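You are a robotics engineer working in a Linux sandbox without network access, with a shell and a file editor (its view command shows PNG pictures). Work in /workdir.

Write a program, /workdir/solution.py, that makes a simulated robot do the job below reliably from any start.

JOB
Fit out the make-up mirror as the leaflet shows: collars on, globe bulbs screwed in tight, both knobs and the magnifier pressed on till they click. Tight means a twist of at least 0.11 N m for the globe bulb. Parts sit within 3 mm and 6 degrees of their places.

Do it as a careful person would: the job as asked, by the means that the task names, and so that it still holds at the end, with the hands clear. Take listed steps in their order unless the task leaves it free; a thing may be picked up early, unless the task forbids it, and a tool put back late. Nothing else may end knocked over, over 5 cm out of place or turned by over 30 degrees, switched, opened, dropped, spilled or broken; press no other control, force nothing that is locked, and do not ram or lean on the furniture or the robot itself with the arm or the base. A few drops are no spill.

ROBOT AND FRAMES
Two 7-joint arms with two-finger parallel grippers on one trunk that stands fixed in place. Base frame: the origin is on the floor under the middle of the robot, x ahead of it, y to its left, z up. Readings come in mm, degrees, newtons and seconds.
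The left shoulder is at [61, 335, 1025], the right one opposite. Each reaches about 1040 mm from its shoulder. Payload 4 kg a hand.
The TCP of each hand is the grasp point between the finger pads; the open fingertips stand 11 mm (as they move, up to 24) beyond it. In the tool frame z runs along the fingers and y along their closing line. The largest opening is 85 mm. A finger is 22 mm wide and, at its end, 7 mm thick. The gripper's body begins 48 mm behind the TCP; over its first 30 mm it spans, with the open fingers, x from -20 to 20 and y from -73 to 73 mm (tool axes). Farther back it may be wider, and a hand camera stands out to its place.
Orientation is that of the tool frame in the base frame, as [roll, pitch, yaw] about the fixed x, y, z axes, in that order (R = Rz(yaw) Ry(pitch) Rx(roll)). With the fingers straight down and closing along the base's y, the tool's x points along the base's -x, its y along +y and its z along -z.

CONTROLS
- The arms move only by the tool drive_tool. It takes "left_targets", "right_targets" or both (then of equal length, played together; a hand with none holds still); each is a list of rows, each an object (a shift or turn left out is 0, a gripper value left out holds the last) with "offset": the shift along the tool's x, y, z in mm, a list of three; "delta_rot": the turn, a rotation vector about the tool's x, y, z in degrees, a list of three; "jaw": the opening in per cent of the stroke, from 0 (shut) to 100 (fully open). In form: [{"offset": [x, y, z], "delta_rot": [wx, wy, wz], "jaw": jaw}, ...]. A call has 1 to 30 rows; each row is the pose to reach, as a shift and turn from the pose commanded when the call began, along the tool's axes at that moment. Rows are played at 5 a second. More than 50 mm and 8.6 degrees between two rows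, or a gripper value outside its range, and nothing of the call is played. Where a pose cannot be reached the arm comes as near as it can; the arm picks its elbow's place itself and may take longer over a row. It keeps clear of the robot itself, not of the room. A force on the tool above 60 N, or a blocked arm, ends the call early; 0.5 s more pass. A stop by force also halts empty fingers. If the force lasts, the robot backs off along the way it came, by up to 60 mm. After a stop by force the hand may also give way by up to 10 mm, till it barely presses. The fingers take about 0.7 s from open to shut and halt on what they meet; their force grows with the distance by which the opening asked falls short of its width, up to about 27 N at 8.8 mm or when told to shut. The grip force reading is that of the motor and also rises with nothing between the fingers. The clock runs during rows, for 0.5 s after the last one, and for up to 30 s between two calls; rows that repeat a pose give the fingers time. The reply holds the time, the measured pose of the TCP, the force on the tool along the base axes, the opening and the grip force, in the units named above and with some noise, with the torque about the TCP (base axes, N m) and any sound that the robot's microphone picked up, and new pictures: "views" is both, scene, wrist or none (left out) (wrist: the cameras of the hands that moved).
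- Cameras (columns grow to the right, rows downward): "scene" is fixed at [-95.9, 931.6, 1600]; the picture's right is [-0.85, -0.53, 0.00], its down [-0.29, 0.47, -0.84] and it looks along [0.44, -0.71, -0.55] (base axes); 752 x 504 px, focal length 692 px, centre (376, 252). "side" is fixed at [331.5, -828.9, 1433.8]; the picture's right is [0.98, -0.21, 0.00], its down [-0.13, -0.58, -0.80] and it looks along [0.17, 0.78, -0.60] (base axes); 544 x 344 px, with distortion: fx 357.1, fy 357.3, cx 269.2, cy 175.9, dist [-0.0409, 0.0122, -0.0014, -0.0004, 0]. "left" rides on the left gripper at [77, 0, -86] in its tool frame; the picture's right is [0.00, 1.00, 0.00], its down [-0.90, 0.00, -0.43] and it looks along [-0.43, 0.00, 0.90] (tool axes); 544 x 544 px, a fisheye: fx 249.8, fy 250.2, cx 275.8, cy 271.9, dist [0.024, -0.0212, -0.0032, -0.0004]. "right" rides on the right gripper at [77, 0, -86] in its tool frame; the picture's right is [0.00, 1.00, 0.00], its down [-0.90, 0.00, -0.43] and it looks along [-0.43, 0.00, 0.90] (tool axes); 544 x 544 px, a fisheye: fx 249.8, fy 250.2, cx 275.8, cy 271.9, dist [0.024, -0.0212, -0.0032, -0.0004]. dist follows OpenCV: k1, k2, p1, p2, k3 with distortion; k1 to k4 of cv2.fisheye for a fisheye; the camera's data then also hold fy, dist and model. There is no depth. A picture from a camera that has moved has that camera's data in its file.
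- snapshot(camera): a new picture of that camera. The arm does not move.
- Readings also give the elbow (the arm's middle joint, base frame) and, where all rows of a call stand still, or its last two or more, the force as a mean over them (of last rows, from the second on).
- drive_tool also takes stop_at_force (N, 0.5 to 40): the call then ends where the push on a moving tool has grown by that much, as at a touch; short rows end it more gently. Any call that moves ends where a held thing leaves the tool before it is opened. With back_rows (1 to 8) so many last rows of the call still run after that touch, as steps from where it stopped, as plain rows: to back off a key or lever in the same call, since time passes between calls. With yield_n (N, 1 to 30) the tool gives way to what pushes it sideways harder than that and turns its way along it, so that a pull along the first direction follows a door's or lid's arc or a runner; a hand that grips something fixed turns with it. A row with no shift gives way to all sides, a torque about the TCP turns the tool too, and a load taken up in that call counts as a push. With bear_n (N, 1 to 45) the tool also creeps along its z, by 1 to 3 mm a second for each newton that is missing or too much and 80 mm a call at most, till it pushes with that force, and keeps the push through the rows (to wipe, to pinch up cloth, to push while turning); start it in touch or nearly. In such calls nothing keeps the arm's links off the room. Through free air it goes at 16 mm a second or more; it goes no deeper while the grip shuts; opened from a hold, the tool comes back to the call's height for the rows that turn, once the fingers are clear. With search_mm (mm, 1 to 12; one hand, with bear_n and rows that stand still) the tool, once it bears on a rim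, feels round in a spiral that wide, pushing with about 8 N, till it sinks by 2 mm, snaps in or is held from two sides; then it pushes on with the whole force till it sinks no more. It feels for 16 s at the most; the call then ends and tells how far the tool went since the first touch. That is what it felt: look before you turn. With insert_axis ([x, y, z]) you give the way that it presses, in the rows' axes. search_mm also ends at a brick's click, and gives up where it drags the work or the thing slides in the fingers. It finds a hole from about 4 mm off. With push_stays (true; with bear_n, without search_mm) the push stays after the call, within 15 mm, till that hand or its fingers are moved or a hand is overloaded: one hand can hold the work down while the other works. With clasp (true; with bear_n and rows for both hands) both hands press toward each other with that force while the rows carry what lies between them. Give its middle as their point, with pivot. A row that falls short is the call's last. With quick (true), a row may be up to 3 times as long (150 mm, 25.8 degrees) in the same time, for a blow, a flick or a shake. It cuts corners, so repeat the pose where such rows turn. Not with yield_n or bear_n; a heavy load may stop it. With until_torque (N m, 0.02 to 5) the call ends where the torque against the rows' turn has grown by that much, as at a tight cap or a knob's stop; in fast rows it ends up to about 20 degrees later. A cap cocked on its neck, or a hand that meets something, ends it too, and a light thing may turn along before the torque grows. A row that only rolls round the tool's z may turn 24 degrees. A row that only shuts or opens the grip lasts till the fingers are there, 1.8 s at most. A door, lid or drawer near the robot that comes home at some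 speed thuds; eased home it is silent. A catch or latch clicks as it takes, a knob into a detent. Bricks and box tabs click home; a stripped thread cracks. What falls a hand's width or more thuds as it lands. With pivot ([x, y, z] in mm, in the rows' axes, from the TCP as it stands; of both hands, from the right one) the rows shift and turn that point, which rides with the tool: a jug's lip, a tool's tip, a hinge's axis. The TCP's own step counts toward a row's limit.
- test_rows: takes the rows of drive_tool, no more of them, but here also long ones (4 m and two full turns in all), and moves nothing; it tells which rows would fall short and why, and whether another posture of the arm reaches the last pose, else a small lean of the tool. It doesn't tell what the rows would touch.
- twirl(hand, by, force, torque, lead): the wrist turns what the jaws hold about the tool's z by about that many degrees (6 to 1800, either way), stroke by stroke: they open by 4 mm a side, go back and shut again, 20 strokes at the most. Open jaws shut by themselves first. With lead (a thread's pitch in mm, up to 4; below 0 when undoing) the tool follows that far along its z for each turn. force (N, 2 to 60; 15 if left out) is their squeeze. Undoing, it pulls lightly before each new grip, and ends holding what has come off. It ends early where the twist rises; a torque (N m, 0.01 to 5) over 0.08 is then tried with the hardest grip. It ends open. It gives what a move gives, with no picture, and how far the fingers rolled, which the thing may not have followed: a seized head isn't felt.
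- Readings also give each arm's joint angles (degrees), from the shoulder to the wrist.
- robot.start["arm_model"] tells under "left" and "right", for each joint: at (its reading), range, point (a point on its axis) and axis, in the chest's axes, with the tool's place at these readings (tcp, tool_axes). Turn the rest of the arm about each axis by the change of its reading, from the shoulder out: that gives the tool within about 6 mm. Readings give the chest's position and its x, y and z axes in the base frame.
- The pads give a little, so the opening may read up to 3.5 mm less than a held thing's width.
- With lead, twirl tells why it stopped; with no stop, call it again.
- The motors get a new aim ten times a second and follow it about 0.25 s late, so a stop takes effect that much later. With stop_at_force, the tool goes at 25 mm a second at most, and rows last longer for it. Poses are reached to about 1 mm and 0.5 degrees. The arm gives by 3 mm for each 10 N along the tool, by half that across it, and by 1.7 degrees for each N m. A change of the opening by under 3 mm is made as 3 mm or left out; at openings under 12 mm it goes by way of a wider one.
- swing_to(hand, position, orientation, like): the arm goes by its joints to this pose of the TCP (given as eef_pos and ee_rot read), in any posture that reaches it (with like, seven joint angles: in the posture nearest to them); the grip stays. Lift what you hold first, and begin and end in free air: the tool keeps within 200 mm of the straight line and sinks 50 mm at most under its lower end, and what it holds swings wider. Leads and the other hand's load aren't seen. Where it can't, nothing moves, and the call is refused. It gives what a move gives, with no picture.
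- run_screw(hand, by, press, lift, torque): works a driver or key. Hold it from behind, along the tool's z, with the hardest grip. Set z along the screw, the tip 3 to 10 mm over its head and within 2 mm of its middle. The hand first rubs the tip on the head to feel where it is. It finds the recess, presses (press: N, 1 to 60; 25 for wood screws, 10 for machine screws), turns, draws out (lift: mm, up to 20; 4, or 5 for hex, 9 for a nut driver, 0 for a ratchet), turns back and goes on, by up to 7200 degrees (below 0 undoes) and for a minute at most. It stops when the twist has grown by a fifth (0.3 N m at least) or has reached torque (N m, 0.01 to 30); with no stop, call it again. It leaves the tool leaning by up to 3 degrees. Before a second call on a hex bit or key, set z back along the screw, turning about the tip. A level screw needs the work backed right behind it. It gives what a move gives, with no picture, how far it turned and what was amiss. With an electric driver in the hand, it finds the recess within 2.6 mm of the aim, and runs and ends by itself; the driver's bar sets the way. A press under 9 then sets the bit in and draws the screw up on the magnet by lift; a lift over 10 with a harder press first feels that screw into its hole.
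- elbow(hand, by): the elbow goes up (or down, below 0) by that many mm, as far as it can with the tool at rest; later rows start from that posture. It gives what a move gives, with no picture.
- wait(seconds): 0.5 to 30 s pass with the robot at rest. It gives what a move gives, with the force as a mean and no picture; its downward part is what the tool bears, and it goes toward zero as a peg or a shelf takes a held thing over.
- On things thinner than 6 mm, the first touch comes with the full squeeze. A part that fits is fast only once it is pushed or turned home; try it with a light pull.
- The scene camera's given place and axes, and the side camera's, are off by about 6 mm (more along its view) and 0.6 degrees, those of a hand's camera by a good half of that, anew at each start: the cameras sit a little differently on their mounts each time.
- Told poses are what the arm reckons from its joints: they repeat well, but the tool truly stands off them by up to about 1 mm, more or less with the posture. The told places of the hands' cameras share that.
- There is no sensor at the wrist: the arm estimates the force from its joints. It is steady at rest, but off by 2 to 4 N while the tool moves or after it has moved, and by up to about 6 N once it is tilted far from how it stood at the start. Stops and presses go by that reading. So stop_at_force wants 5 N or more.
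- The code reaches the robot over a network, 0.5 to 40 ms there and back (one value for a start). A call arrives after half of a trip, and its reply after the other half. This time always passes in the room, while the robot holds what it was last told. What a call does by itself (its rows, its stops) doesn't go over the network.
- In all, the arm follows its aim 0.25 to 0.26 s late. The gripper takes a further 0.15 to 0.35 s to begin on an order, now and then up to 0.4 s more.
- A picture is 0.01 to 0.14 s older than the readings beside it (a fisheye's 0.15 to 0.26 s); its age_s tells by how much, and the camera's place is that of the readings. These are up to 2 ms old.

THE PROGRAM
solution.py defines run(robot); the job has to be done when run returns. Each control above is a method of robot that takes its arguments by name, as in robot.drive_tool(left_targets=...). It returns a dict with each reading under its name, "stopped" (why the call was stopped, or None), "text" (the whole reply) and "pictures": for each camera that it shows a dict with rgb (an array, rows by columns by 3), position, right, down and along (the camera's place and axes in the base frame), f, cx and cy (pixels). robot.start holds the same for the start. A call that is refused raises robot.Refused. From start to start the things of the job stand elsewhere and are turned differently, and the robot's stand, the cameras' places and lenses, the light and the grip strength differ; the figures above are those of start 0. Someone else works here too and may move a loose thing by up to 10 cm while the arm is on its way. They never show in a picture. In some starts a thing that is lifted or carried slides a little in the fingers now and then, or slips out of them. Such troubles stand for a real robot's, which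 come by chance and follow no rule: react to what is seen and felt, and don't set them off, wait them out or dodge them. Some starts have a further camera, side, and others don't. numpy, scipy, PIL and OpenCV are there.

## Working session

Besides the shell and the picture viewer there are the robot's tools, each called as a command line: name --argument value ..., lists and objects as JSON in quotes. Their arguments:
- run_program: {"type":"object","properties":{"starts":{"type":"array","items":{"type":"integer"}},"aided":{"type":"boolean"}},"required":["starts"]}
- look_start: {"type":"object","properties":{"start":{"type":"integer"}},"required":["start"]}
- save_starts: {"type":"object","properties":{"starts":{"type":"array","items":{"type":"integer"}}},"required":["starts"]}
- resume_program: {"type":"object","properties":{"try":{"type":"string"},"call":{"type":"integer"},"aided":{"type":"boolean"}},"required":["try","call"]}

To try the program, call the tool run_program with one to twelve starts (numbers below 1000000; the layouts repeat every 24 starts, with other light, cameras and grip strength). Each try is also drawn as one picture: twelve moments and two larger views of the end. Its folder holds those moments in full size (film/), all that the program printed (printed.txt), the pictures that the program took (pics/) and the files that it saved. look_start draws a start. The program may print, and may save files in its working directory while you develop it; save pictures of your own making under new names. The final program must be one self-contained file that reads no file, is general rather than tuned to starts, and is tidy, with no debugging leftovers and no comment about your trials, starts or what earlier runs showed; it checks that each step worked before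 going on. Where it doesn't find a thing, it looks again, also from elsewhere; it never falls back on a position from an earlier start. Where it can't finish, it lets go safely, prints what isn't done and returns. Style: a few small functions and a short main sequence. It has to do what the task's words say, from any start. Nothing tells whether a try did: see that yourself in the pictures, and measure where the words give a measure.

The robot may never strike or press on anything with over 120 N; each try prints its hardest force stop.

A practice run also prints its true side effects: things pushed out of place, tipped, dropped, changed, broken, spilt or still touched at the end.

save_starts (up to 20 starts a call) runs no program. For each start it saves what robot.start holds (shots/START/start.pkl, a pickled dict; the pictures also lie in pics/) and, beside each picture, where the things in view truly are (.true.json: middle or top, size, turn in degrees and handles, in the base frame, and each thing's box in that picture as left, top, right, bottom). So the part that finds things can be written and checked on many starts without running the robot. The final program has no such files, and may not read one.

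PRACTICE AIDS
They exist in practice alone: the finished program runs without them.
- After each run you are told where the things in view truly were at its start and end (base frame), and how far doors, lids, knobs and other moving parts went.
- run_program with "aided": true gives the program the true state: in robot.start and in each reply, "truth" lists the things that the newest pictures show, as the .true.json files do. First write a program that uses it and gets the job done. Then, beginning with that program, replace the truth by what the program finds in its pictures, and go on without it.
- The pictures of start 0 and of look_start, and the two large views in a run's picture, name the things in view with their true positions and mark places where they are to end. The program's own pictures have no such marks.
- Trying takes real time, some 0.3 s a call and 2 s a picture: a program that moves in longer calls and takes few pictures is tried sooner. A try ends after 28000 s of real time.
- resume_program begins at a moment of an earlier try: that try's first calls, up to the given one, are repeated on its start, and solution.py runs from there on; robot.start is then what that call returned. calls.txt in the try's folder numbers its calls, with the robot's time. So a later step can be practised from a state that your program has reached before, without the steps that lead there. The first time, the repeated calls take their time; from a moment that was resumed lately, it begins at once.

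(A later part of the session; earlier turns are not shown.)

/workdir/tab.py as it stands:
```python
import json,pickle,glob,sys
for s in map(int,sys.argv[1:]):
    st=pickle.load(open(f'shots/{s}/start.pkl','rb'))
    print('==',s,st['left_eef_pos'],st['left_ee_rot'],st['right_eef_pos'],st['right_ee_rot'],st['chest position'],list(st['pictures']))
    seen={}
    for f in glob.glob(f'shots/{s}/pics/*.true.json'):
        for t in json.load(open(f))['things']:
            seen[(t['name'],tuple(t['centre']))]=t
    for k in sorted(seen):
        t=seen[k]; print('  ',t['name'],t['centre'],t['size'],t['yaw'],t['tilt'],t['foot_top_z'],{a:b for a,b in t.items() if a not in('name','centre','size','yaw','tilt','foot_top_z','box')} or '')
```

```bash
cd /workdir; python3 tab.py 12 13 14 15 16 17 18 19 20 21 22 23 | sed 's/\.0//g' | awk '/==/||/mirror/||/knob/||/bulb/||/magn/||/collar/' | sed -E 's/\[(36, 36, 13|40, 40, 64|24, 23, 17|52, 52, 20)\]//' | grep -v -E "collar.* 0 \[805, 818\]|bulb.*-90 0 \[809" 
```

```text
== 12 [434.4, 149.8, 1054.2] [-180, 0, -180] [417.6, -191.6, 1095.6] [-179.9, -0.1, -179.9] [0, 0, 1024.8] ['scene', 'right', 'left', 'side']
   dimmer knob [487, 295, 814]  -47 0 [805, 822] 
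   dimmer knob [655, 270, 814]  -90 0 [805, 822] 
   globe bulb [478, -523, 817]  127 77 [787, 847] 
   globe bulb [508, -431, 827]  -29 102 [795, 860] 
   globe bulb [661, -478, 819]  -77 63 [783, 855] 
   make-up mirror [625, -80, 827] [300, 270, 44] -90 0 [805, 849] 
   spot magnifier [582, 270, 815]  -90 0 [805, 825] 
== 13 [466.9, 277, 1092.7] [-179.9, 0, 180] [367.4, -85.4, 1157.2] [180, 0, 180] [0.2, 0, 1024.8] ['scene', 'right', 'left', 'side']
   dimmer knob [564, 286, 812]  -132 20 [798, 826] 
   dimmer knob [787, 351, 814]  104 0 [805, 822] 
   globe bulb [635, -431, 817]  -67 77 [785, 849] 
   globe bulb [740, -338, 826]  -122 98 [797, 854] 
   make-up mirror [725, 20, 827] [300, 270, 44] -90 0 [805, 849] 
   spot magnifier [663, 411, 815]  -118 0 [805, 825] 
== 14 [325.6, 555.3, 1061.2] [-180, 0, -180] [415.3, -199.5, 1116.8] [179.8, 0.1, 179.8] [0, 0.1, 1024.7] ['scene', 'right', 'left', 'side']
   dimmer knob [623, 326, 811]  -139 14 [799, 824] 
   dimmer knob [750, 321, 812]  -134 19 [798, 826] 
   globe bulb [606, -446, 822]  -69 77 [790, 854] 
   globe bulb [680, -496, 828]  -102 131 [786, 869] 
   globe bulb [737, -270, 827]  152 103 [794, 860] 
   make-up mirror [725, -80, 827] [300, 270, 44] -90 0 [805, 849] 
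   spot magnifier [714, 260, 815]  6 0 [805, 825] 
== 15 [365.6, 88.8, 1136.3] [-179.9, 0, 180] [405, -218, 1119.5] [-180, 0.1, 179.9] [-0.1, -0, 1024.7] ['scene', 'right', 'left', 'side']
   dimmer knob [544, 278, 814]  47 0 [805, 822] 
   dimmer knob [688, 310, 814]  102 0 [805, 822] 
   globe bulb [550, -468, 819]  -99 63 [787, 852] 
   globe bulb [625, -448, 822]  12 77 [794, 850] 
   globe bulb [688, -520, 817]  -119 77 [783, 851] 
   make-up mirror [675, -80, 827] [300, 270, 44] -90 0 [805, 849] 
   spot magnifier [632, 270, 815]  -90 0 [805, 825] 
== 16 [454.9, 297.6, 1101.4] [180, 0, -179.9] [443.9, -120.5, 1123.4] [-179.9, 0, -180] [-0.1, -0.2, 1024.8] ['scene', 'right', 'left', 'side']
   brass collar [658, 422, 810]  -151 12 [799, 822] 
   dimmer knob [514, 423, 812]  156 17 [799, 825] 
   dimmer knob [655, 338, 814]  -156 0 [805, 822] 
   globe bulb [522, -337, 821]  161 71 [792, 850] 
   globe bulb [598, -356, 821]  -159 71 [792, 850] 
   make-up mirror [625, 20, 827] [300, 270, 44] -90 0 [805, 849] 
   spot magnifier [581, 394, 815]  -168 0 [805, 825] 
== 17 [395.2, 233.6, 1157.9] [180, -0.1, 179.9] [438.9, -137.5, 1099.4] [-180, 0, 179.9] [0, 0.2, 1024.8] ['scene', 'right', 'left', 'side']
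   dimmer knob [510, 370, 814]  -90 0 [805, 822] 
   dimmer knob [690, 349, 814]  44 0 [805, 822] 
   globe bulb [548, -423, 817]  159 77 [783, 851] 
   globe bulb [575, -467, 817]  113 77 [790, 843] 
   make-up mirror [625, 20, 827] [300, 270, 44] -90 0 [805, 849] 
   spot magnifier [582, 370, 815]  -90 0 [805, 825] 
== 18 [427.8, 170, 1152] [-179.8, 0.1, 180] [416.5, -194.7, 1082.2] [-180, 0, 179.9] [-0.1, 0, 1024.7] ['scene', 'right', 'left', 'side']
   dimmer knob [511, 330, 811]  -163 15 [799, 824] 
   dimmer knob [706, 298, 814]  -163 0 [805, 822] 
   globe bulb [571, -439, 827]  -80 130 [788, 866] 
   globe bulb [622, -385, 821]  -136 78 [787, 856] 
   globe bulb [724, -424, 819]  -97 63 [783, 855] 
   make-up mirror [675, -30, 827] [300, 270, 44] -90 0 [805, 849] 
   spot magnifier [652, 345, 815]  91 0 [805, 825] 
== 19 [418.8, 189.8, 1143.1] [-180, 0, -180] [298.7, -583.1, 1086.6] [-180, 0, -180] [-0, -0.1, 1024.7] ['scene', 'right', 'left', 'side']
   dimmer knob [592, 320, 812]  -146 22 [798, 826] 
   dimmer knob [715, 313, 814]  -134 0 [805, 822] 
   globe bulb [652, -454, 821]  -163 71 [792, 850] 
   globe bulb [775, -459, 821]  -30 71 [792, 850] 
   make-up mirror [725, -80, 827] [300, 270, 44] -90 0 [805, 849] 
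   spot magnifier [658, 270, 815]  93 0 [805, 825] 
== 20 [478.9, 257.2, 1063.2] [180, 0, -180] [439.4, -134.5, 1134.8] [-180, 0, 180] [-0, 0.1, 1025] ['scene', 'right', 'left', 'side']
   dimmer knob [719, 326, 814]  -10 0 [805, 822] 
   dimmer knob [752, 374, 812]  -97 15 [800, 823] 
   globe bulb [600, -379, 826]  -47 102 [796, 857] 
   globe bulb [676, -220, 826]  103 98 [797, 855] 
   globe bulb [707, -450, 817]  -164 79 [786, 849] 
   globe bulb [756, -390, 822]  -177 77 [794, 850] 
   make-up mirror [725, -30, 827] [300, 270, 44] -90 0 [805, 849] 
   spot magnifier [659, 370, 814]  -6 10 [799, 829] 
== 21 [413.7, 200.3, 1136.2] [180, 0, 180] [485.3, -244.1, 1076.4] [179.9, 0.1, 180] [-0.2, 0.1, 1024.6] ['scene', 'right', 'left', 'side']
   dimmer knob [572, 322, 812]  127 17 [799, 825] 
   dimmer knob [755, 270, 814]  -90 0 [805, 822] 
   globe bulb [608, -452, 822]  -81 77 [790, 854] 
   globe bulb [677, -261, 822]  125 77 [790, 854] 
   globe bulb [735, -471, 822]  -122 77 [789, 855] 
   globe bulb [755, -269, 827]  139 103 [799, 856] 
   make-up mirror [725, -80, 827] [300, 270, 44] -90 0 [805, 849] 
   spot magnifier [687, 297, 815]  161 0 [805, 825] 
== 22 [431.9, 330.3, 1059.2] [180, 0.1, -180] [447.7, -104.6, 1101] [-180, 0.1, -179.9] [0, -0, 1024.9] ['scene', 'right', 'left', 'side']
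   dimmer knob [521, 439, 814]  -124 0 [805, 822] 
   dimmer knob [705, 420, 814]  -90 0 [805, 822] 
   globe bulb [527, -326, 818]  -178 85 [787, 849] 
   globe bulb [629, -279, 821]  -32 78 [791, 852] 
   globe bulb [716, -302, 822]  -138 77 [789, 855] 
   make-up mirror [675, 70, 827] [300, 270, 44] -90 0 [805, 849] 
   spot magnifier [597, 425, 815]  110 0 [805, 825] 
== 23 [448, 604, 1030.3] [180, 0, 180] [493.2, -353.4, 1057.2] [-180, 0, 179.9] [0.1, -0, 1025] ['scene', 'right', 'left', 'side']
   dimmer knob [574, 253, 814]  -136 0 [805, 822] 
   dimmer knob [706, 269, 813]  -34 25 [798, 828] 
   globe bulb [558, -494, 821]  159 78 [791, 852] 
   globe bulb [635, -488, 822]  160 77 [793, 851] 
   globe bulb [716, -494, 822]  153 77 [793, 851] 
   make-up mirror [675, -130, 827] [300, 270, 44] -90 0 [805, 849] 
   spot magnifier [639, 250, 815]  84 0 [805, 825] 
```

View /workdir/v/sc0.png

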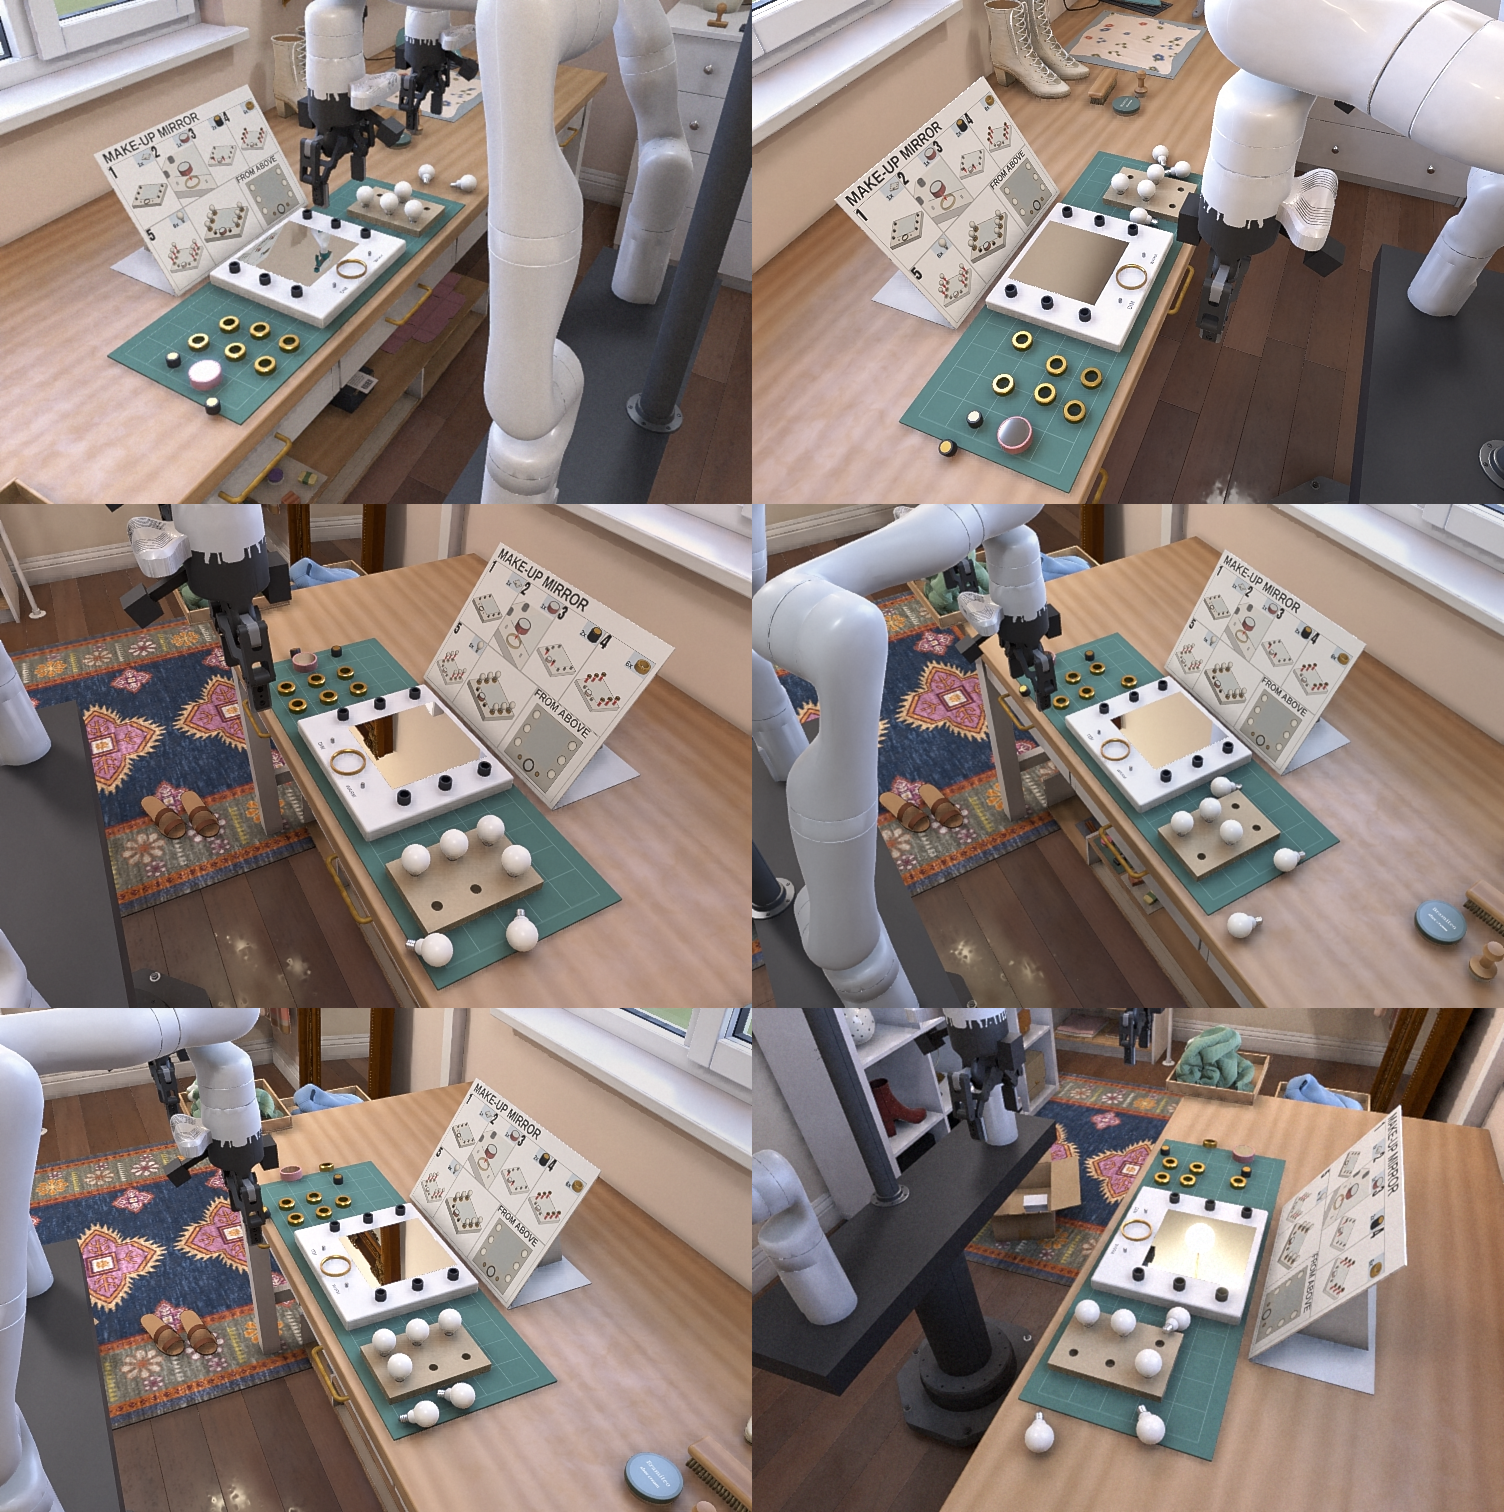

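View /workdir/v/sc1.png

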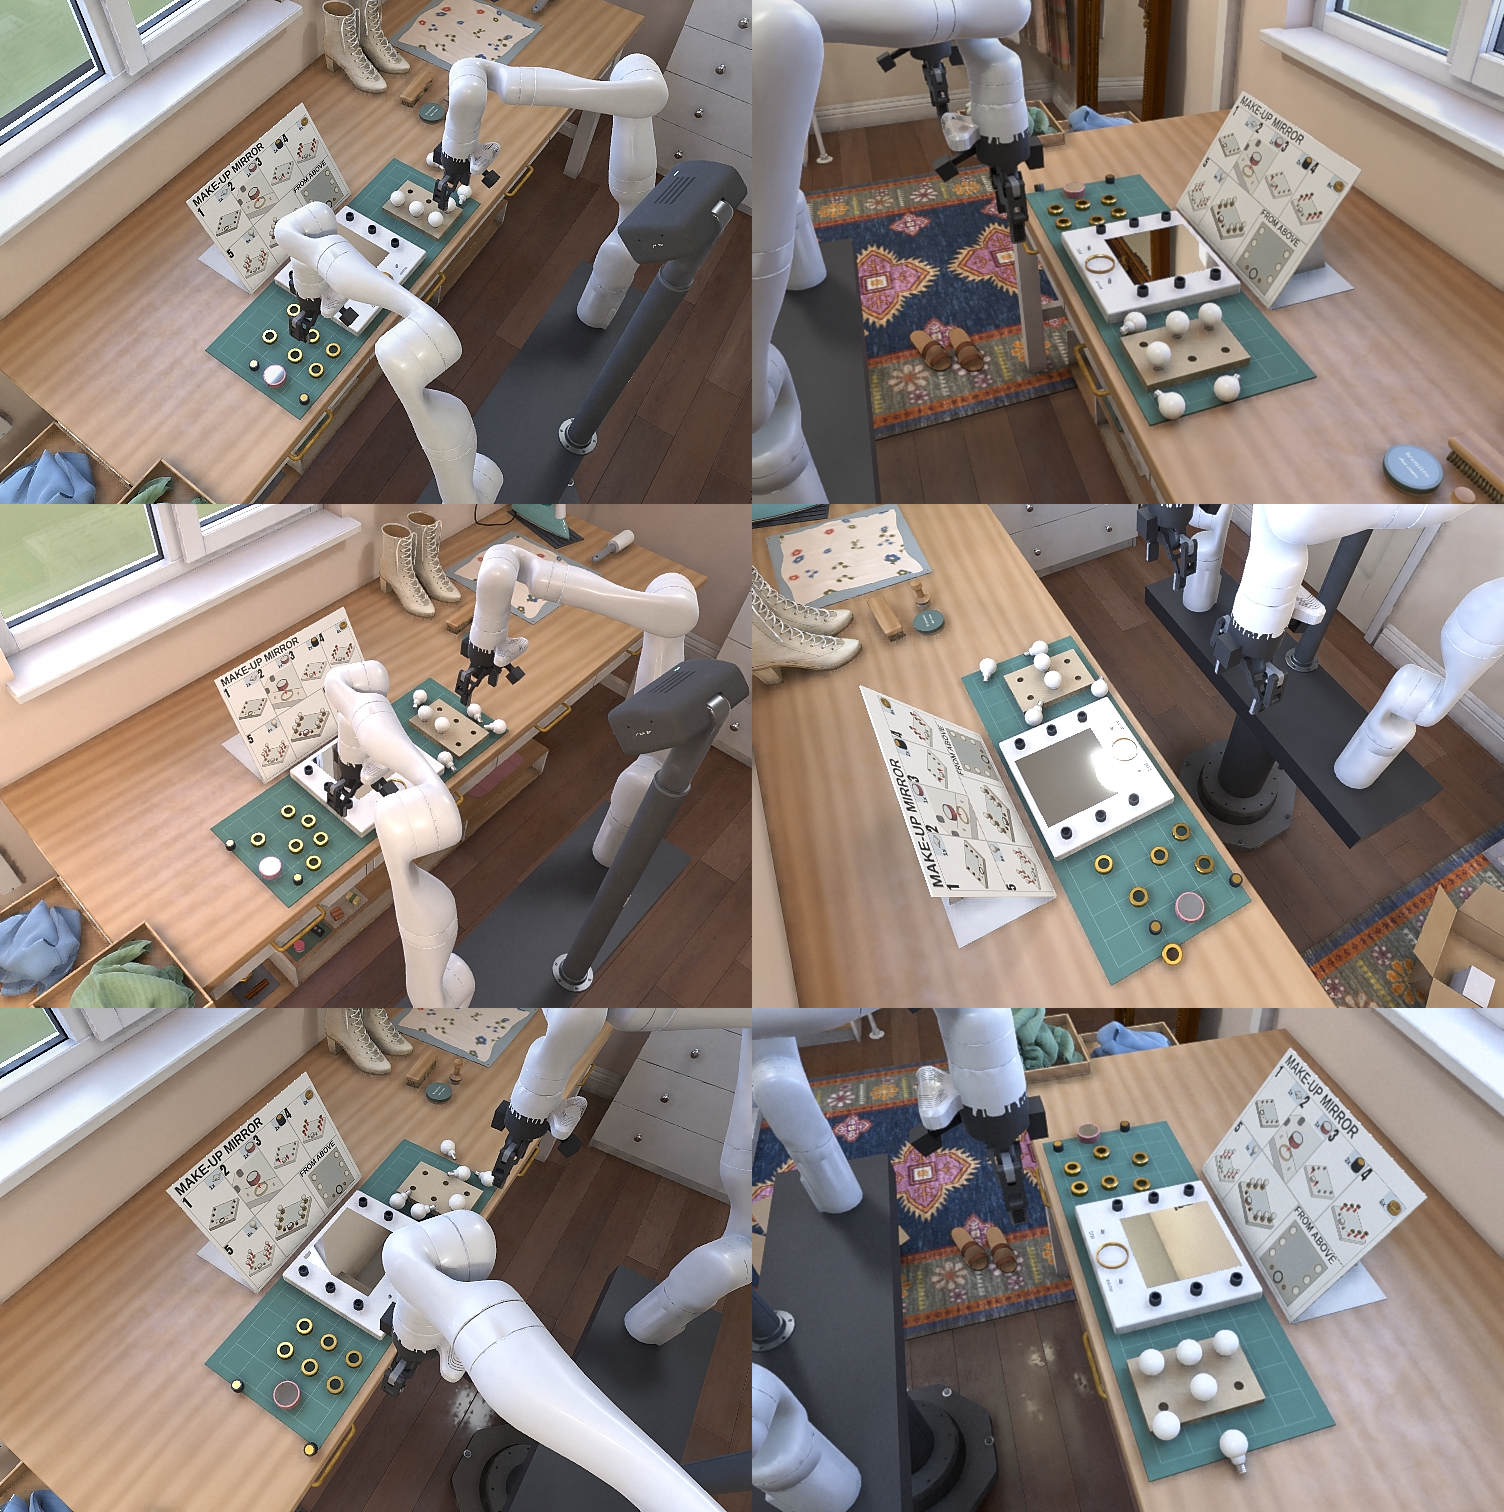

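```bash
cd /workdir; cat > base.py <<'E'
import numpy as np, cv2, pickle
from scipy.spatial.transform import Rotation as Rot

DOWN = np.diag([-1.0, 1.0, -1.0])
def rz(d): return Rot.from_euler('z', d, degrees=True).as_matrix()
def ry(d): return Rot.from_euler('y', d, degrees=True).as_matrix()
def rx(d): return Rot.from_euler('x', d, degrees=True).as_matrix()

class Arm:
    def __init__(s, robot, side):
        s.robot, s.side = robot, side
        s.take(robot.start)
    def take(s, r):
        s.r = r
        s.p = np.array(r[s.side + '_eef_pos'], float)
        s.R = Rot.from_euler('xyz', r[s.side + '_ee_rot'], degrees=True).as_matrix()
        s.width = r[s.side + '_width']; s.force = np.array(r[s.side + '_force'])
        s.q = np.array(r[s.side + '_joint angles'])
        return r
    def rows(s, p, R=None, jaw=None, step=45, turn=8):
        R = s.R if R is None else R
        d = s.R.T @ (np.array(p, float) - s.p); w = Rot.from_matrix(s.R.T @ R).as_rotvec(degrees=True)
        n = max(1, int(np.ceil(max(np.linalg.norm(d) / step, np.linalg.norm(w) / turn))))
        out = [dict(offset=(d * k / n).tolist(), delta_rot=(w * k / n).tolist()) for k in range(1, n + 1)]
        if jaw is not None:
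            for o in out: o['jaw'] = jaw
        return out
    def drive(s, rows, **kw):
        return s.take(s.robot.drive_tool(**{s.side + '_targets': rows}, **kw))
    def go(s, p, R=None, jaw=None, step=45, turn=8, **kw):
        while True:
            rows = s.rows(p, R, jaw, step, turn)
            r = s.drive(rows[:30], **kw)
            if len(rows) <= 30 or r['stopped']: return r
    def jaw(s, mm, **kw):
        return s.drive([dict(jaw=mm / 0.85)], **kw)
    def snap(s):
        r = s.take(s.robot.snapshot(camera=s.side))
        return r['pictures'][s.side]
    def show(s, tag=''):
        print(tag, s.side, 't', s.r['clock'], 'p', s.p, 'rot', s.r[s.side + '_ee_rot'], 'w', s.width, 'F', s.force, 'M', s.r[s.side+'_moment'], 'q', s.q, 'stop', s.r['stopped'], [k for k in s.r if 'sound' in k and print(s.r[k])])
E
cat > ex1.py <<'E'
def run(robot):
    L, R = Arm(robot, 'left'), Arm(robot, 'right')
    R.go([400, -400, 1100], DOWN); R.show()
    # leaflet
    L.go([640, 20, 1040], ry(-70) @ DOWN); L.show(); L.snap()
    L.go([720, 80, 1000], ry(-40) @ DOWN); L.show(); L.snap()
    L.go([720, -40, 1000], ry(-40) @ DOWN); L.show(); L.snap()
    L.go([640, 20, 1000], ry(25) @ DOWN); L.show(); L.snap()
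    L.go([560, 20, 900], DOWN); L.show(); L.snap()
    L.go([540, 70, 870], DOWN); L.show(); L.snap()
    L.go([600, 130, 890], DOWN); L.show(); L.snap()
    L.go([600, 330, 930], DOWN); L.show(); L.snap()
    L.go([655, 370, 850], DOWN); L.show(); L.snap()
    L.go([582, 370, 860], DOWN); L.show(); L.snap()
    L.go([526, 414, 860], DOWN); L.show(); L.snap()
    L.go([526, 414, 950], DOWN); L.show(); 
    for w in (85, 60, 40, 20, 0):
        L.jaw(w); L.show(); L.snap()
    print(L.r['text'])
    R.go([585, -300, 960], DOWN); R.show(); R.snap()
    R.go([606, -435, 880], DOWN); R.show(); R.snap()
    R.go([510, -442, 880], DOWN); R.show(); R.snap()
E
cat base.py ex1.py > solution.py
```

```text
(no output)
```

run_program --starts '[0]' --aided true

```text
start 0: the program crashed; ended at 6 s after 3 calls; force stops 0; side effects: none; picture: runs/003_start0/film.png
truly, at the start (base frame, mm): make-up mirror middle [625.0, 20.0, 827.0], turned -90.0 degrees; brass collar middle [515.0, 235.0, 811.0], turned -90.0 degrees; brass collar middle [515.0, 300.0, 811.0], turned -90.0 degrees; brass collar middle [580.0, 235.0, 811.0], turned -90.0 degrees; brass collar middle [580.0, 300.0, 811.0], turned -90.0 degrees; brass collar middle [638.0, 250.0, 811.0], turned -137.0 degrees; brass collar middle [651.0, 314.0, 811.0], turned 26.0 degrees; globe bulb middle [523.0, -219.0, 841.0], turned -90.0 degrees; globe bulb middle [585.0, -219.0, 841.0], turned -90.0 degrees; globe bulb middle [647.0, -219.0, 841.0], turned -90.0 degrees; globe bulb middle [606.0, -435.0, 817.0], turned 28.0 degrees; globe bulb middle [585.0, -281.0, 841.0], turned -90.0 degrees; globe bulb middle [510.0, -442.0, 817.0], turned 137.0 degrees; dimmer knob middle [526.0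, 414.0, 814.0], turned -123.0 degrees; dimmer knob middle [655.0, 370.0, 814.0], turned -90.0 degrees; spot magnifier middle [582.0, 370.0, 815.0], turned -90.0 degrees
truly, at the end (base frame, mm): make-up mirror middle [625.0, 20.0, 827.0], turned -90.0 degrees; brass collar middle [515.0, 235.0, 811.0], turned -90.0 degrees; brass collar middle [515.0, 300.0, 811.0], turned -90.0 degrees; brass collar middle [580.0, 235.0, 811.0], turned -90.0 degrees; brass collar middle [580.0, 300.0, 811.0], turned -90.0 degrees; brass collar middle [638.0, 250.0, 811.0], turned -137.0 degrees; brass collar middle [651.0, 314.0, 811.0], turned 26.0 degrees; globe bulb middle [523.0, -219.0, 841.0], turned -90.0 degrees; globe bulb middle [585.0, -219.0, 841.0], turned -90.0 degrees; globe bulb middle [647.0, -219.0, 841.0], turned -90.0 degrees; globe bulb middle [606.0, -435.0, 817.0], turned 28.0 degrees; globe bulb middle [585.0, -281.0, 841.0], turned -90.0 degrees; globe bulb middle [510.0, -442.0, 817.0], turned 137.0 degrees; dimmer knob middle [526.0, 414.0, 814.0], turned -123.0 degrees; dimmer knob middle [655.0, 370.0, 814.0], turned -90.0 degrees; spot magnifier middle [582.0, 370.0, 815.0], turned -90.0 degrees
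 right t 2.8 p [ 400.1 -400.  1100.7] rot [179.9, 0.1, -179.9] w 85.2 F [ 1.7 -2.9 -0.7] M [0.69, 0.36, -0.1] q [-69.5  15.4 -73.6  90.   14.7  85.6 175.4] stop None []
 left t 6.0 p [ 639.3   18.9 1040.3] rot [-179.3, 69.8, -179.3] w 85.2 F [-2.4  1.   1. ] M [-0.08, -0.08, -0.15] q [ 43.7  31.5  -4.7 107.6 110.8  49.3  41.8] stop None []
Traceback (most recent call last):
  File "solution.py", line 46, in run
    L.go([640, 20, 1040], ry(-70) @ DOWN); L.show(); L.snap()
                                                     ~~~~~~^^
  File "solution.py", line 38, in snap
    r = s.take(s.robot.snapshot(camera=s.side))
  File "solution.py", line 15, in take
    s.p = np.array(r[s.side + '_eef_pos'], float)
                   ~^^^^^^^^^^^^^^^^^^^^^
KeyError: 'left_eef_pos'
```

```bash
cd /workdir; sed -i 's/r = s.take(s.robot.snapshot(camera=s.side))/r = s.robot.snapshot(camera=s.side)/' base.py; cat base.py ex1.py > solution.py; ls runs/003_start0 runs/003_start0/*; cat runs/003_start0/calls.txt | cut -c1-300
```

```text
runs/003_start0/calls.txt
runs/003_start0/film.png
runs/003_start0/printed.txt
runs/003_start0/solution.py

runs/003_start0:
calls.txt
film
film.png
pics
printed.txt
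solution.py

runs/003_start0/film:
00_0s.png
01_0s.png
02_0s.png
03_6s.png
04_6s.png
05_6s.png
06_6s.png
07_6s.png
08_6s.png
09_6s.png
10_6s.png
11_6s.png

runs/003_start0/pics:
000_left.json
000_left.png
000_right.json
000_right.png
000_scene.json
000_scene.png
000_side.json
000_side.png
004_left.json
004_left.png
1 2.8 s drive_tool
2 6.0 s drive_tool
3 6.0 s snapshot
```

run_program --starts '[0]' --aided true

```text
start 0: the program ran to its end; ended at 33 s after 40 calls; force stops 0; side effects: none; picture: runs/004_start0/film.png
truly, at the start (base frame, mm): make-up mirror middle [625.0, 20.0, 827.0], turned -90.0 degrees; brass collar middle [515.0, 235.0, 811.0], turned -90.0 degrees; brass collar middle [515.0, 300.0, 811.0], turned -90.0 degrees; brass collar middle [580.0, 235.0, 811.0], turned -90.0 degrees; brass collar middle [580.0, 300.0, 811.0], turned -90.0 degrees; brass collar middle [638.0, 250.0, 811.0], turned -137.0 degrees; brass collar middle [651.0, 314.0, 811.0], turned 26.0 degrees; globe bulb middle [523.0, -219.0, 841.0], turned -90.0 degrees; globe bulb middle [585.0, -219.0, 841.0], turned -90.0 degrees; globe bulb middle [647.0, -219.0, 841.0], turned -90.0 degrees; globe bulb middle [606.0, -435.0, 817.0], turned 28.0 degrees; globe bulb middle [585.0, -281.0, 841.0], turned -90.0 degrees; globe bulb middle [510.0, -442.0, 817.0], turned 137.0 degrees; dimmer knob middle [526.0, 414.0, 814.0], turned -123.0 degrees; dimmer knob middle [655.0, 370.0, 814.0], turned -90.0 degrees; spot magnifier middle [582.0, 370.0, 815.0], turned -90.0 degrees
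truly, at the end (base frame, mm): make-up mirror middle [625.0, 20.0, 827.0], turned -90.0 degrees; brass collar middle [515.0, 235.0, 811.0], turned -90.0 degrees; brass collar middle [515.0, 300.0, 811.0], turned -90.0 degrees; brass collar middle [580.0, 235.0, 811.0], turned -90.0 degrees; brass collar middle [580.0, 300.0, 811.0], turned -90.0 degrees; brass collar middle [638.0, 250.0, 811.0], turned -137.0 degrees; brass collar middle [651.0, 314.0, 811.0], turned 26.0 degrees; globe bulb middle [523.0, -219.0, 841.0], turned -90.0 degrees; globe bulb middle [585.0, -219.0, 841.0], turned -90.0 degrees; globe bulb middle [647.0, -219.0, 841.0], turned -90.0 degrees; globe bulb middle [606.0, -435.0, 817.0], turned 28.0 degrees; globe bulb middle [585.0, -281.0, 841.0], turned -90.0 degrees; globe bulb middle [510.0, -442.0, 817.0], turned 137.0 degrees; dimmer knob middle [526.0, 414.0, 814.0], turned -123.0 degrees; dimmer knob middle [655.0, 370.0, 814.0], turned -90.0 degrees; spot magnifier middle [582.0, 370.0, 815.0], turned -90.0 degrees
[]
 left t 21.0 p [526.2 413.7 860.6] rot [179.9, 0.0, 180.0] w 85.2 F [-0.1  0.6 -0.8] M [-0.16, -0.16, 0.08] q [-36.2  41.4 -42.2  95.5  32.6  56.  162.3] stop None []
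 left t 21.9 p [525.8 414.2 950.3] rot [-180.0, 0.1, 179.9] w 85.2 F [-0.2  1.8 -1.4] M [-0.34, -0.19, 0.08] q [-38.9  35.  -46.9  88.2  26.8  68.5 167.3] stop None []
 left t 22.6 p [525.8 414.1 949.7] rot [180.0, -0.1, 179.9] w 85.2 F [-0.2  1.7 -1.2] M [-0.38, -0.16, 0.09] q [-38.8  35.1 -46.9  88.1  26.8  68.6 167.3] stop None []
 left t 23.7 p [525.8 414.1 949.7] rot [180.0, -0.1, 179.9] w 60.5 F [-0.2  1.8 -1.2] M [-0.4, -0.15, 0.09] q [-38.8  35.2 -46.9  88.1  26.8  68.6 167.3] stop None []
 left t 24.9 p [525.8 414.1 949.7] rot [180.0, -0.1, 179.9] w 40.3 F [-0.2  1.8 -1.2] M [-0.38, -0.15, 0.09] q [-38.8  35.2 -46.9  88.1  26.8  68.6 167.3] stop None []
 left t 26.0 p [525.8 414.1 949.7] rot [180.0, -0.1, 179.9] w 20.5 F [-0.3  1.8 -1.3] M [-0.38, -0.16, 0.08] q [-38.8  35.2 -46.9  88.1  26.8  68.6 167.3] stop None []
 left t 27.1 p [525.8 414.1 949.7] rot [180.0, -0.1, 179.9] w 0.0 F [-0.2  1.7 -1.2] M [-0.37, -0.16, 0.09] q [-38.8  35.2 -46.9  88.1  26.8  68.6 167.3] stop None []
clock: 27.1
left_eef_pos: [525.8, 414.1, 949.7]
left_ee_rot: [180.0, -0.1, 179.9]
left_force: [-0.2, 1.7, -1.2]
left_mean force: [-0.25, 1.77, -1.25]
left_moment: [-0.37, -0.16, 0.09]
left_width: 0.0
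left_gripper_force: 19.6
left_joint angles: [-38.8, 35.2, -46.9, 88.1, 26.8, 68.6, 167.3]
left_elbow: [241.0, 485.0, 1370.9]
right_eef_pos: [400.3, -400.1, 1100.4]
right_ee_rot: [-179.9, 0.0, -180.0]
right_force: [1.6, -2.0, -1.0]
right_mean force: [1.59, -2.0, -1.0]
right_moment: [0.34, 0.28, 0.03]
right_width: 85.2
right_gripper_force: 0.0
right_joint angles: [-69.0, 15.4, -73.3, 90.0, 14.8, 85.7, 175.2]
right_elbow: [89.0, -432.0, 1432.0]
left joints allow a turn about the tool's z of: [40.0, -360.0]
chest position: [0.0, -0.0, 1024.8]
chest axes: [[1.0, 0.0, 0.0], [0.0, 1.0, 0.0], [0.0, 0.0, 1.0]]
 right t 28.8 p [ 585.5 -300.7  958.7] rot [-179.8, -0.3, 180.0] w 85.2 F [-1.1  0.   0. ] M [0.16, -0.29, -0.12] q [-23.9  44.  -53.8  75.1  35.   78.2 151. ] stop None []
 right t 30.9 p [ 606.2 -433.3  881. ] rot [-179.9, 0.0, -179.9] w 85.2 F [-0.4 -2.7 -1.4] M [0.45, -0.19, -0.15] q [-35.3  51.7 -50.6  75.5  40.   71.  163. ] stop None []
 right t 32.8 p [ 510.  -442.6  879.3] rot [179.9, 0.3, -179.9] w 85.2 F [ 2.4 -1.5  0.1] M [0.4, 0.28, 0.05] q [-47.   43.3 -54.7  96.3  39.5  61.3 160. ] stop None []
```

```bash
cd /workdir; cat > mont.py <<'E'
import sys
from PIL import Image
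# mont.py out cols scale [crop=l,t,r,b] files...
out,cols,sc=sys.argv[1],int(sys.argv[2]),float(sys.argv[3]); fs=sys.argv[4:]; crop=None
if fs[0].startswith('crop='): crop=tuple(map(int,fs[0][5:].split(','))); fs=fs[1:]
ims=[Image.open(f).convert('RGB') for f in fs]
if crop: ims=[i.crop(crop) for i in ims]
ims=[i.resize((int(i.width*sc),int(i.height*sc)),Image.LANCZOS) for i in ims]
w=max(i.width for i in ims);h=max(i.height for i in ims)
W=Image.new('RGB',(w*cols,h*((len(ims)+cols-1)//cols)))
for k,i in enumerate(ims): W.paste(i,((k%cols)*w,(k//cols)*h))
W.save(out)
E
ls runs/004_start0/pics/*.png; cd runs/004_start0/pics; F=($(ls *_left.png | tail -n +2)); python3 -c "
from PIL import Image
ims=[Image.open(f).rotate(180).resize((816,816),Image.LANCZOS) for f in '${F[1]} ${F[2]}'.split()]
W=Image.new('RGB',(1632,816))
for k,i in enumerate(ims): W.paste(i,(816*k,0))
W.save('/workdir/v/a.png')"; python3 /workdir/mont.py /workdir/v/b.png 3 1 ${F[@]:3:9}
```

```text
runs/004_start0/pics/000_left.png
runs/004_start0/pics/000_right.png
runs/004_start0/pics/000_scene.png
runs/004_start0/pics/000_side.png
runs/004_start0/pics/004_left.png
runs/004_start0/pics/006_left.png
runs/004_start0/pics/008_left.png
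runs/004_start0/pics/011_left.png
runs/004_start0/pics/013_left.png
runs/004_start0/pics/015_left.png
runs/004_start0/pics/017_left.png
runs/004_start0/pics/020_left.png
runs/004_start0/pics/022_left.png
runs/004_start0/pics/024_left.png
runs/004_start0/pics/026_left.png
runs/004_start0/pics/029_left.png
runs/004_start0/pics/032_left.png
runs/004_start0/pics/034_left.png
runs/004_start0/pics/036_left.png
runs/004_start0/pics/038_left.png
runs/004_start0/pics/041_right.png
runs/004_start0/pics/043_right.png
runs/004_start0/pics/045_right.png
```

View /workdir/v/a.png

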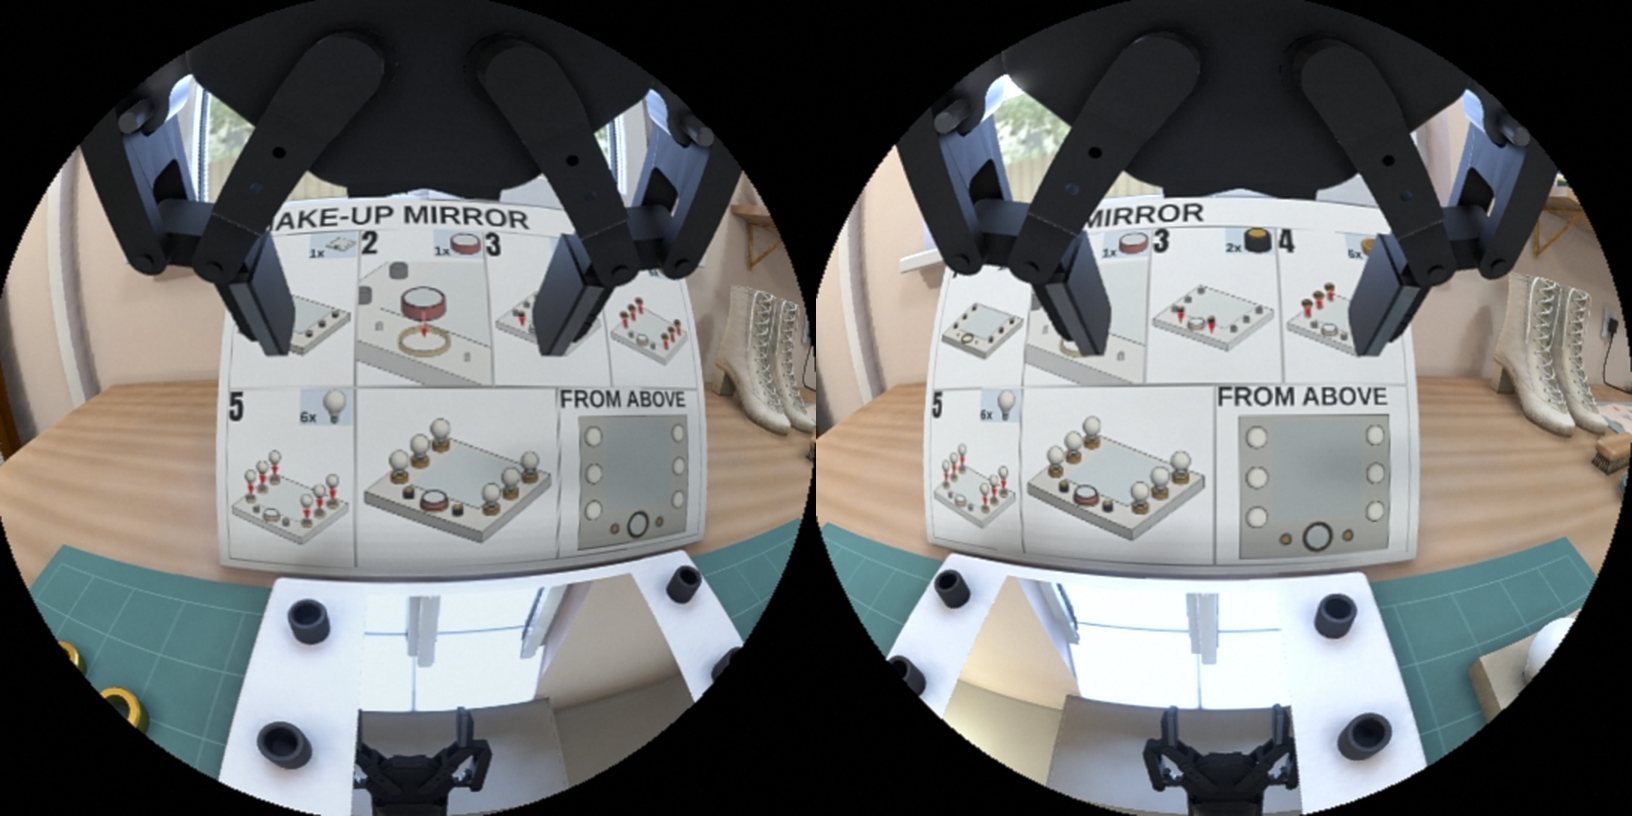

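View /workdir/v/b.png

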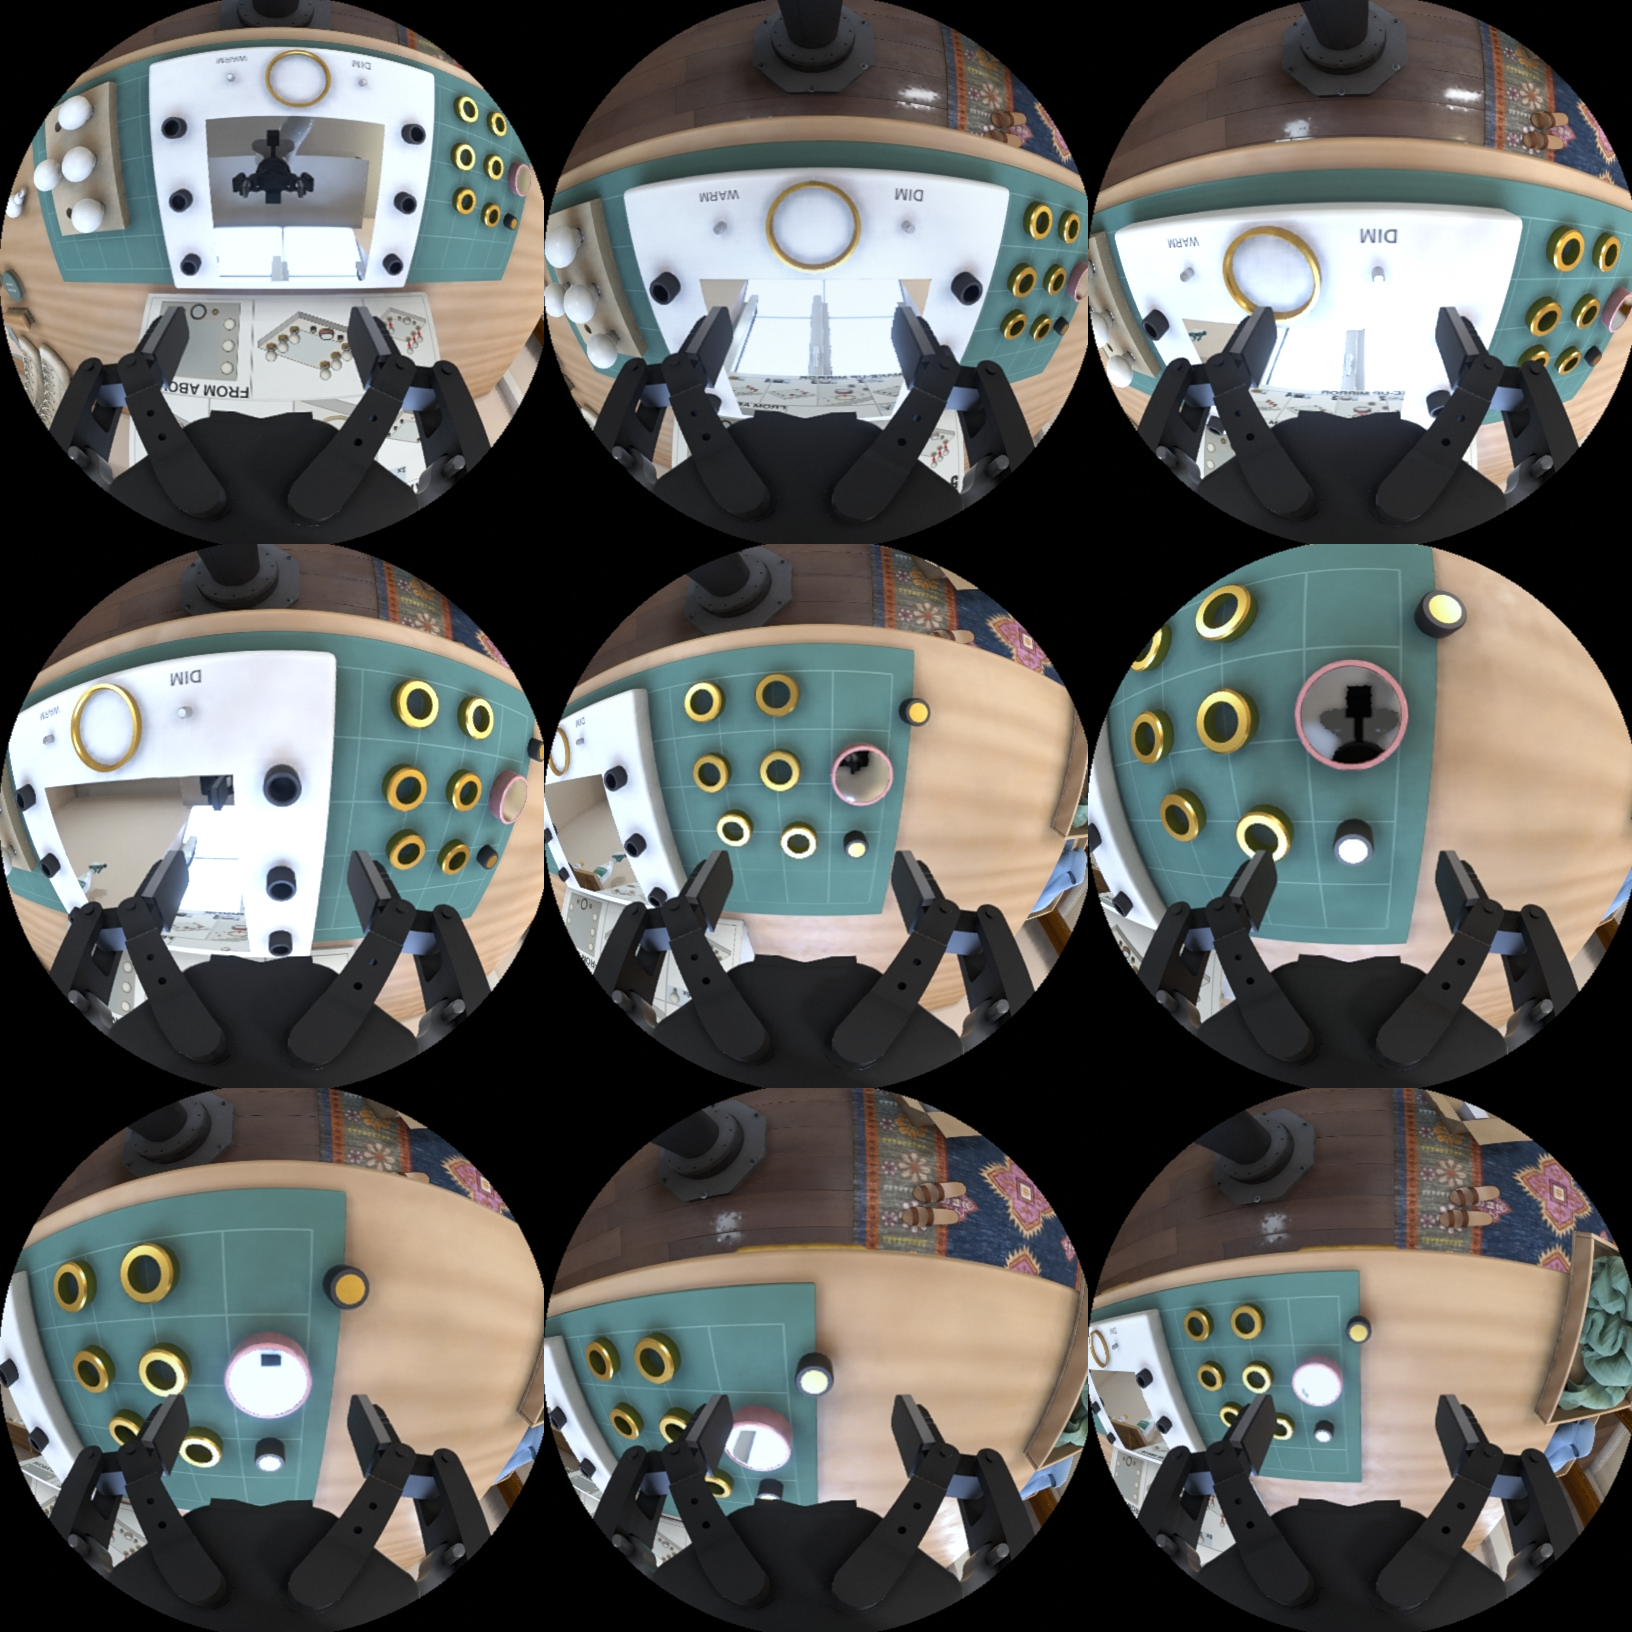

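```bash
cd /workdir/runs/004_start0/pics; python3 /workdir/mont.py /workdir/v/b.png 3 1 034_left.png 036_left.png 038_left.png 041_right.png 043_right.png 045_right.png; cat 029_left.json; echo; cat 041_right.json; ls | grep -v png | head -30
```

```text
{"position": [449.2, 414.3, 1036.2], "right": [0.0001, 1.0, -0.0015], "down": [0.903, 0.0006, 0.4297], "along": [0.4297, -0.0013, -0.903], "f": 249.8, "cx": 275.8, "cy": 271.9, "fy": 250.2, "dist": [0.024, -0.0212, -0.0032, -0.0004], "model": "fisheye", "age_s": 0.191}
{"position": [509.7, -300.3, 1045.4], "right": [-0.0021, 1.0, -0.0038], "down": [0.9045, 0.0035, 0.4265], "along": [0.4265, -0.0026, -0.9045], "f": 249.8, "cx": 275.8, "cy": 271.9, "fy": 250.2, "dist": [0.024, -0.0212, -0.0032, -0.0004], "model": "fisheye", "age_s": 0.168}000_left.json
000_right.json
000_scene.json
000_side.json
004_left.json
006_left.json
008_left.json
011_left.json
013_left.json
015_left.json
017_left.json
020_left.json
022_left.json
024_left.json
026_left.json
029_left.json
032_left.json
034_left.json
036_left.json
038_left.json
041_right.json
043_right.json
045_right.json
```

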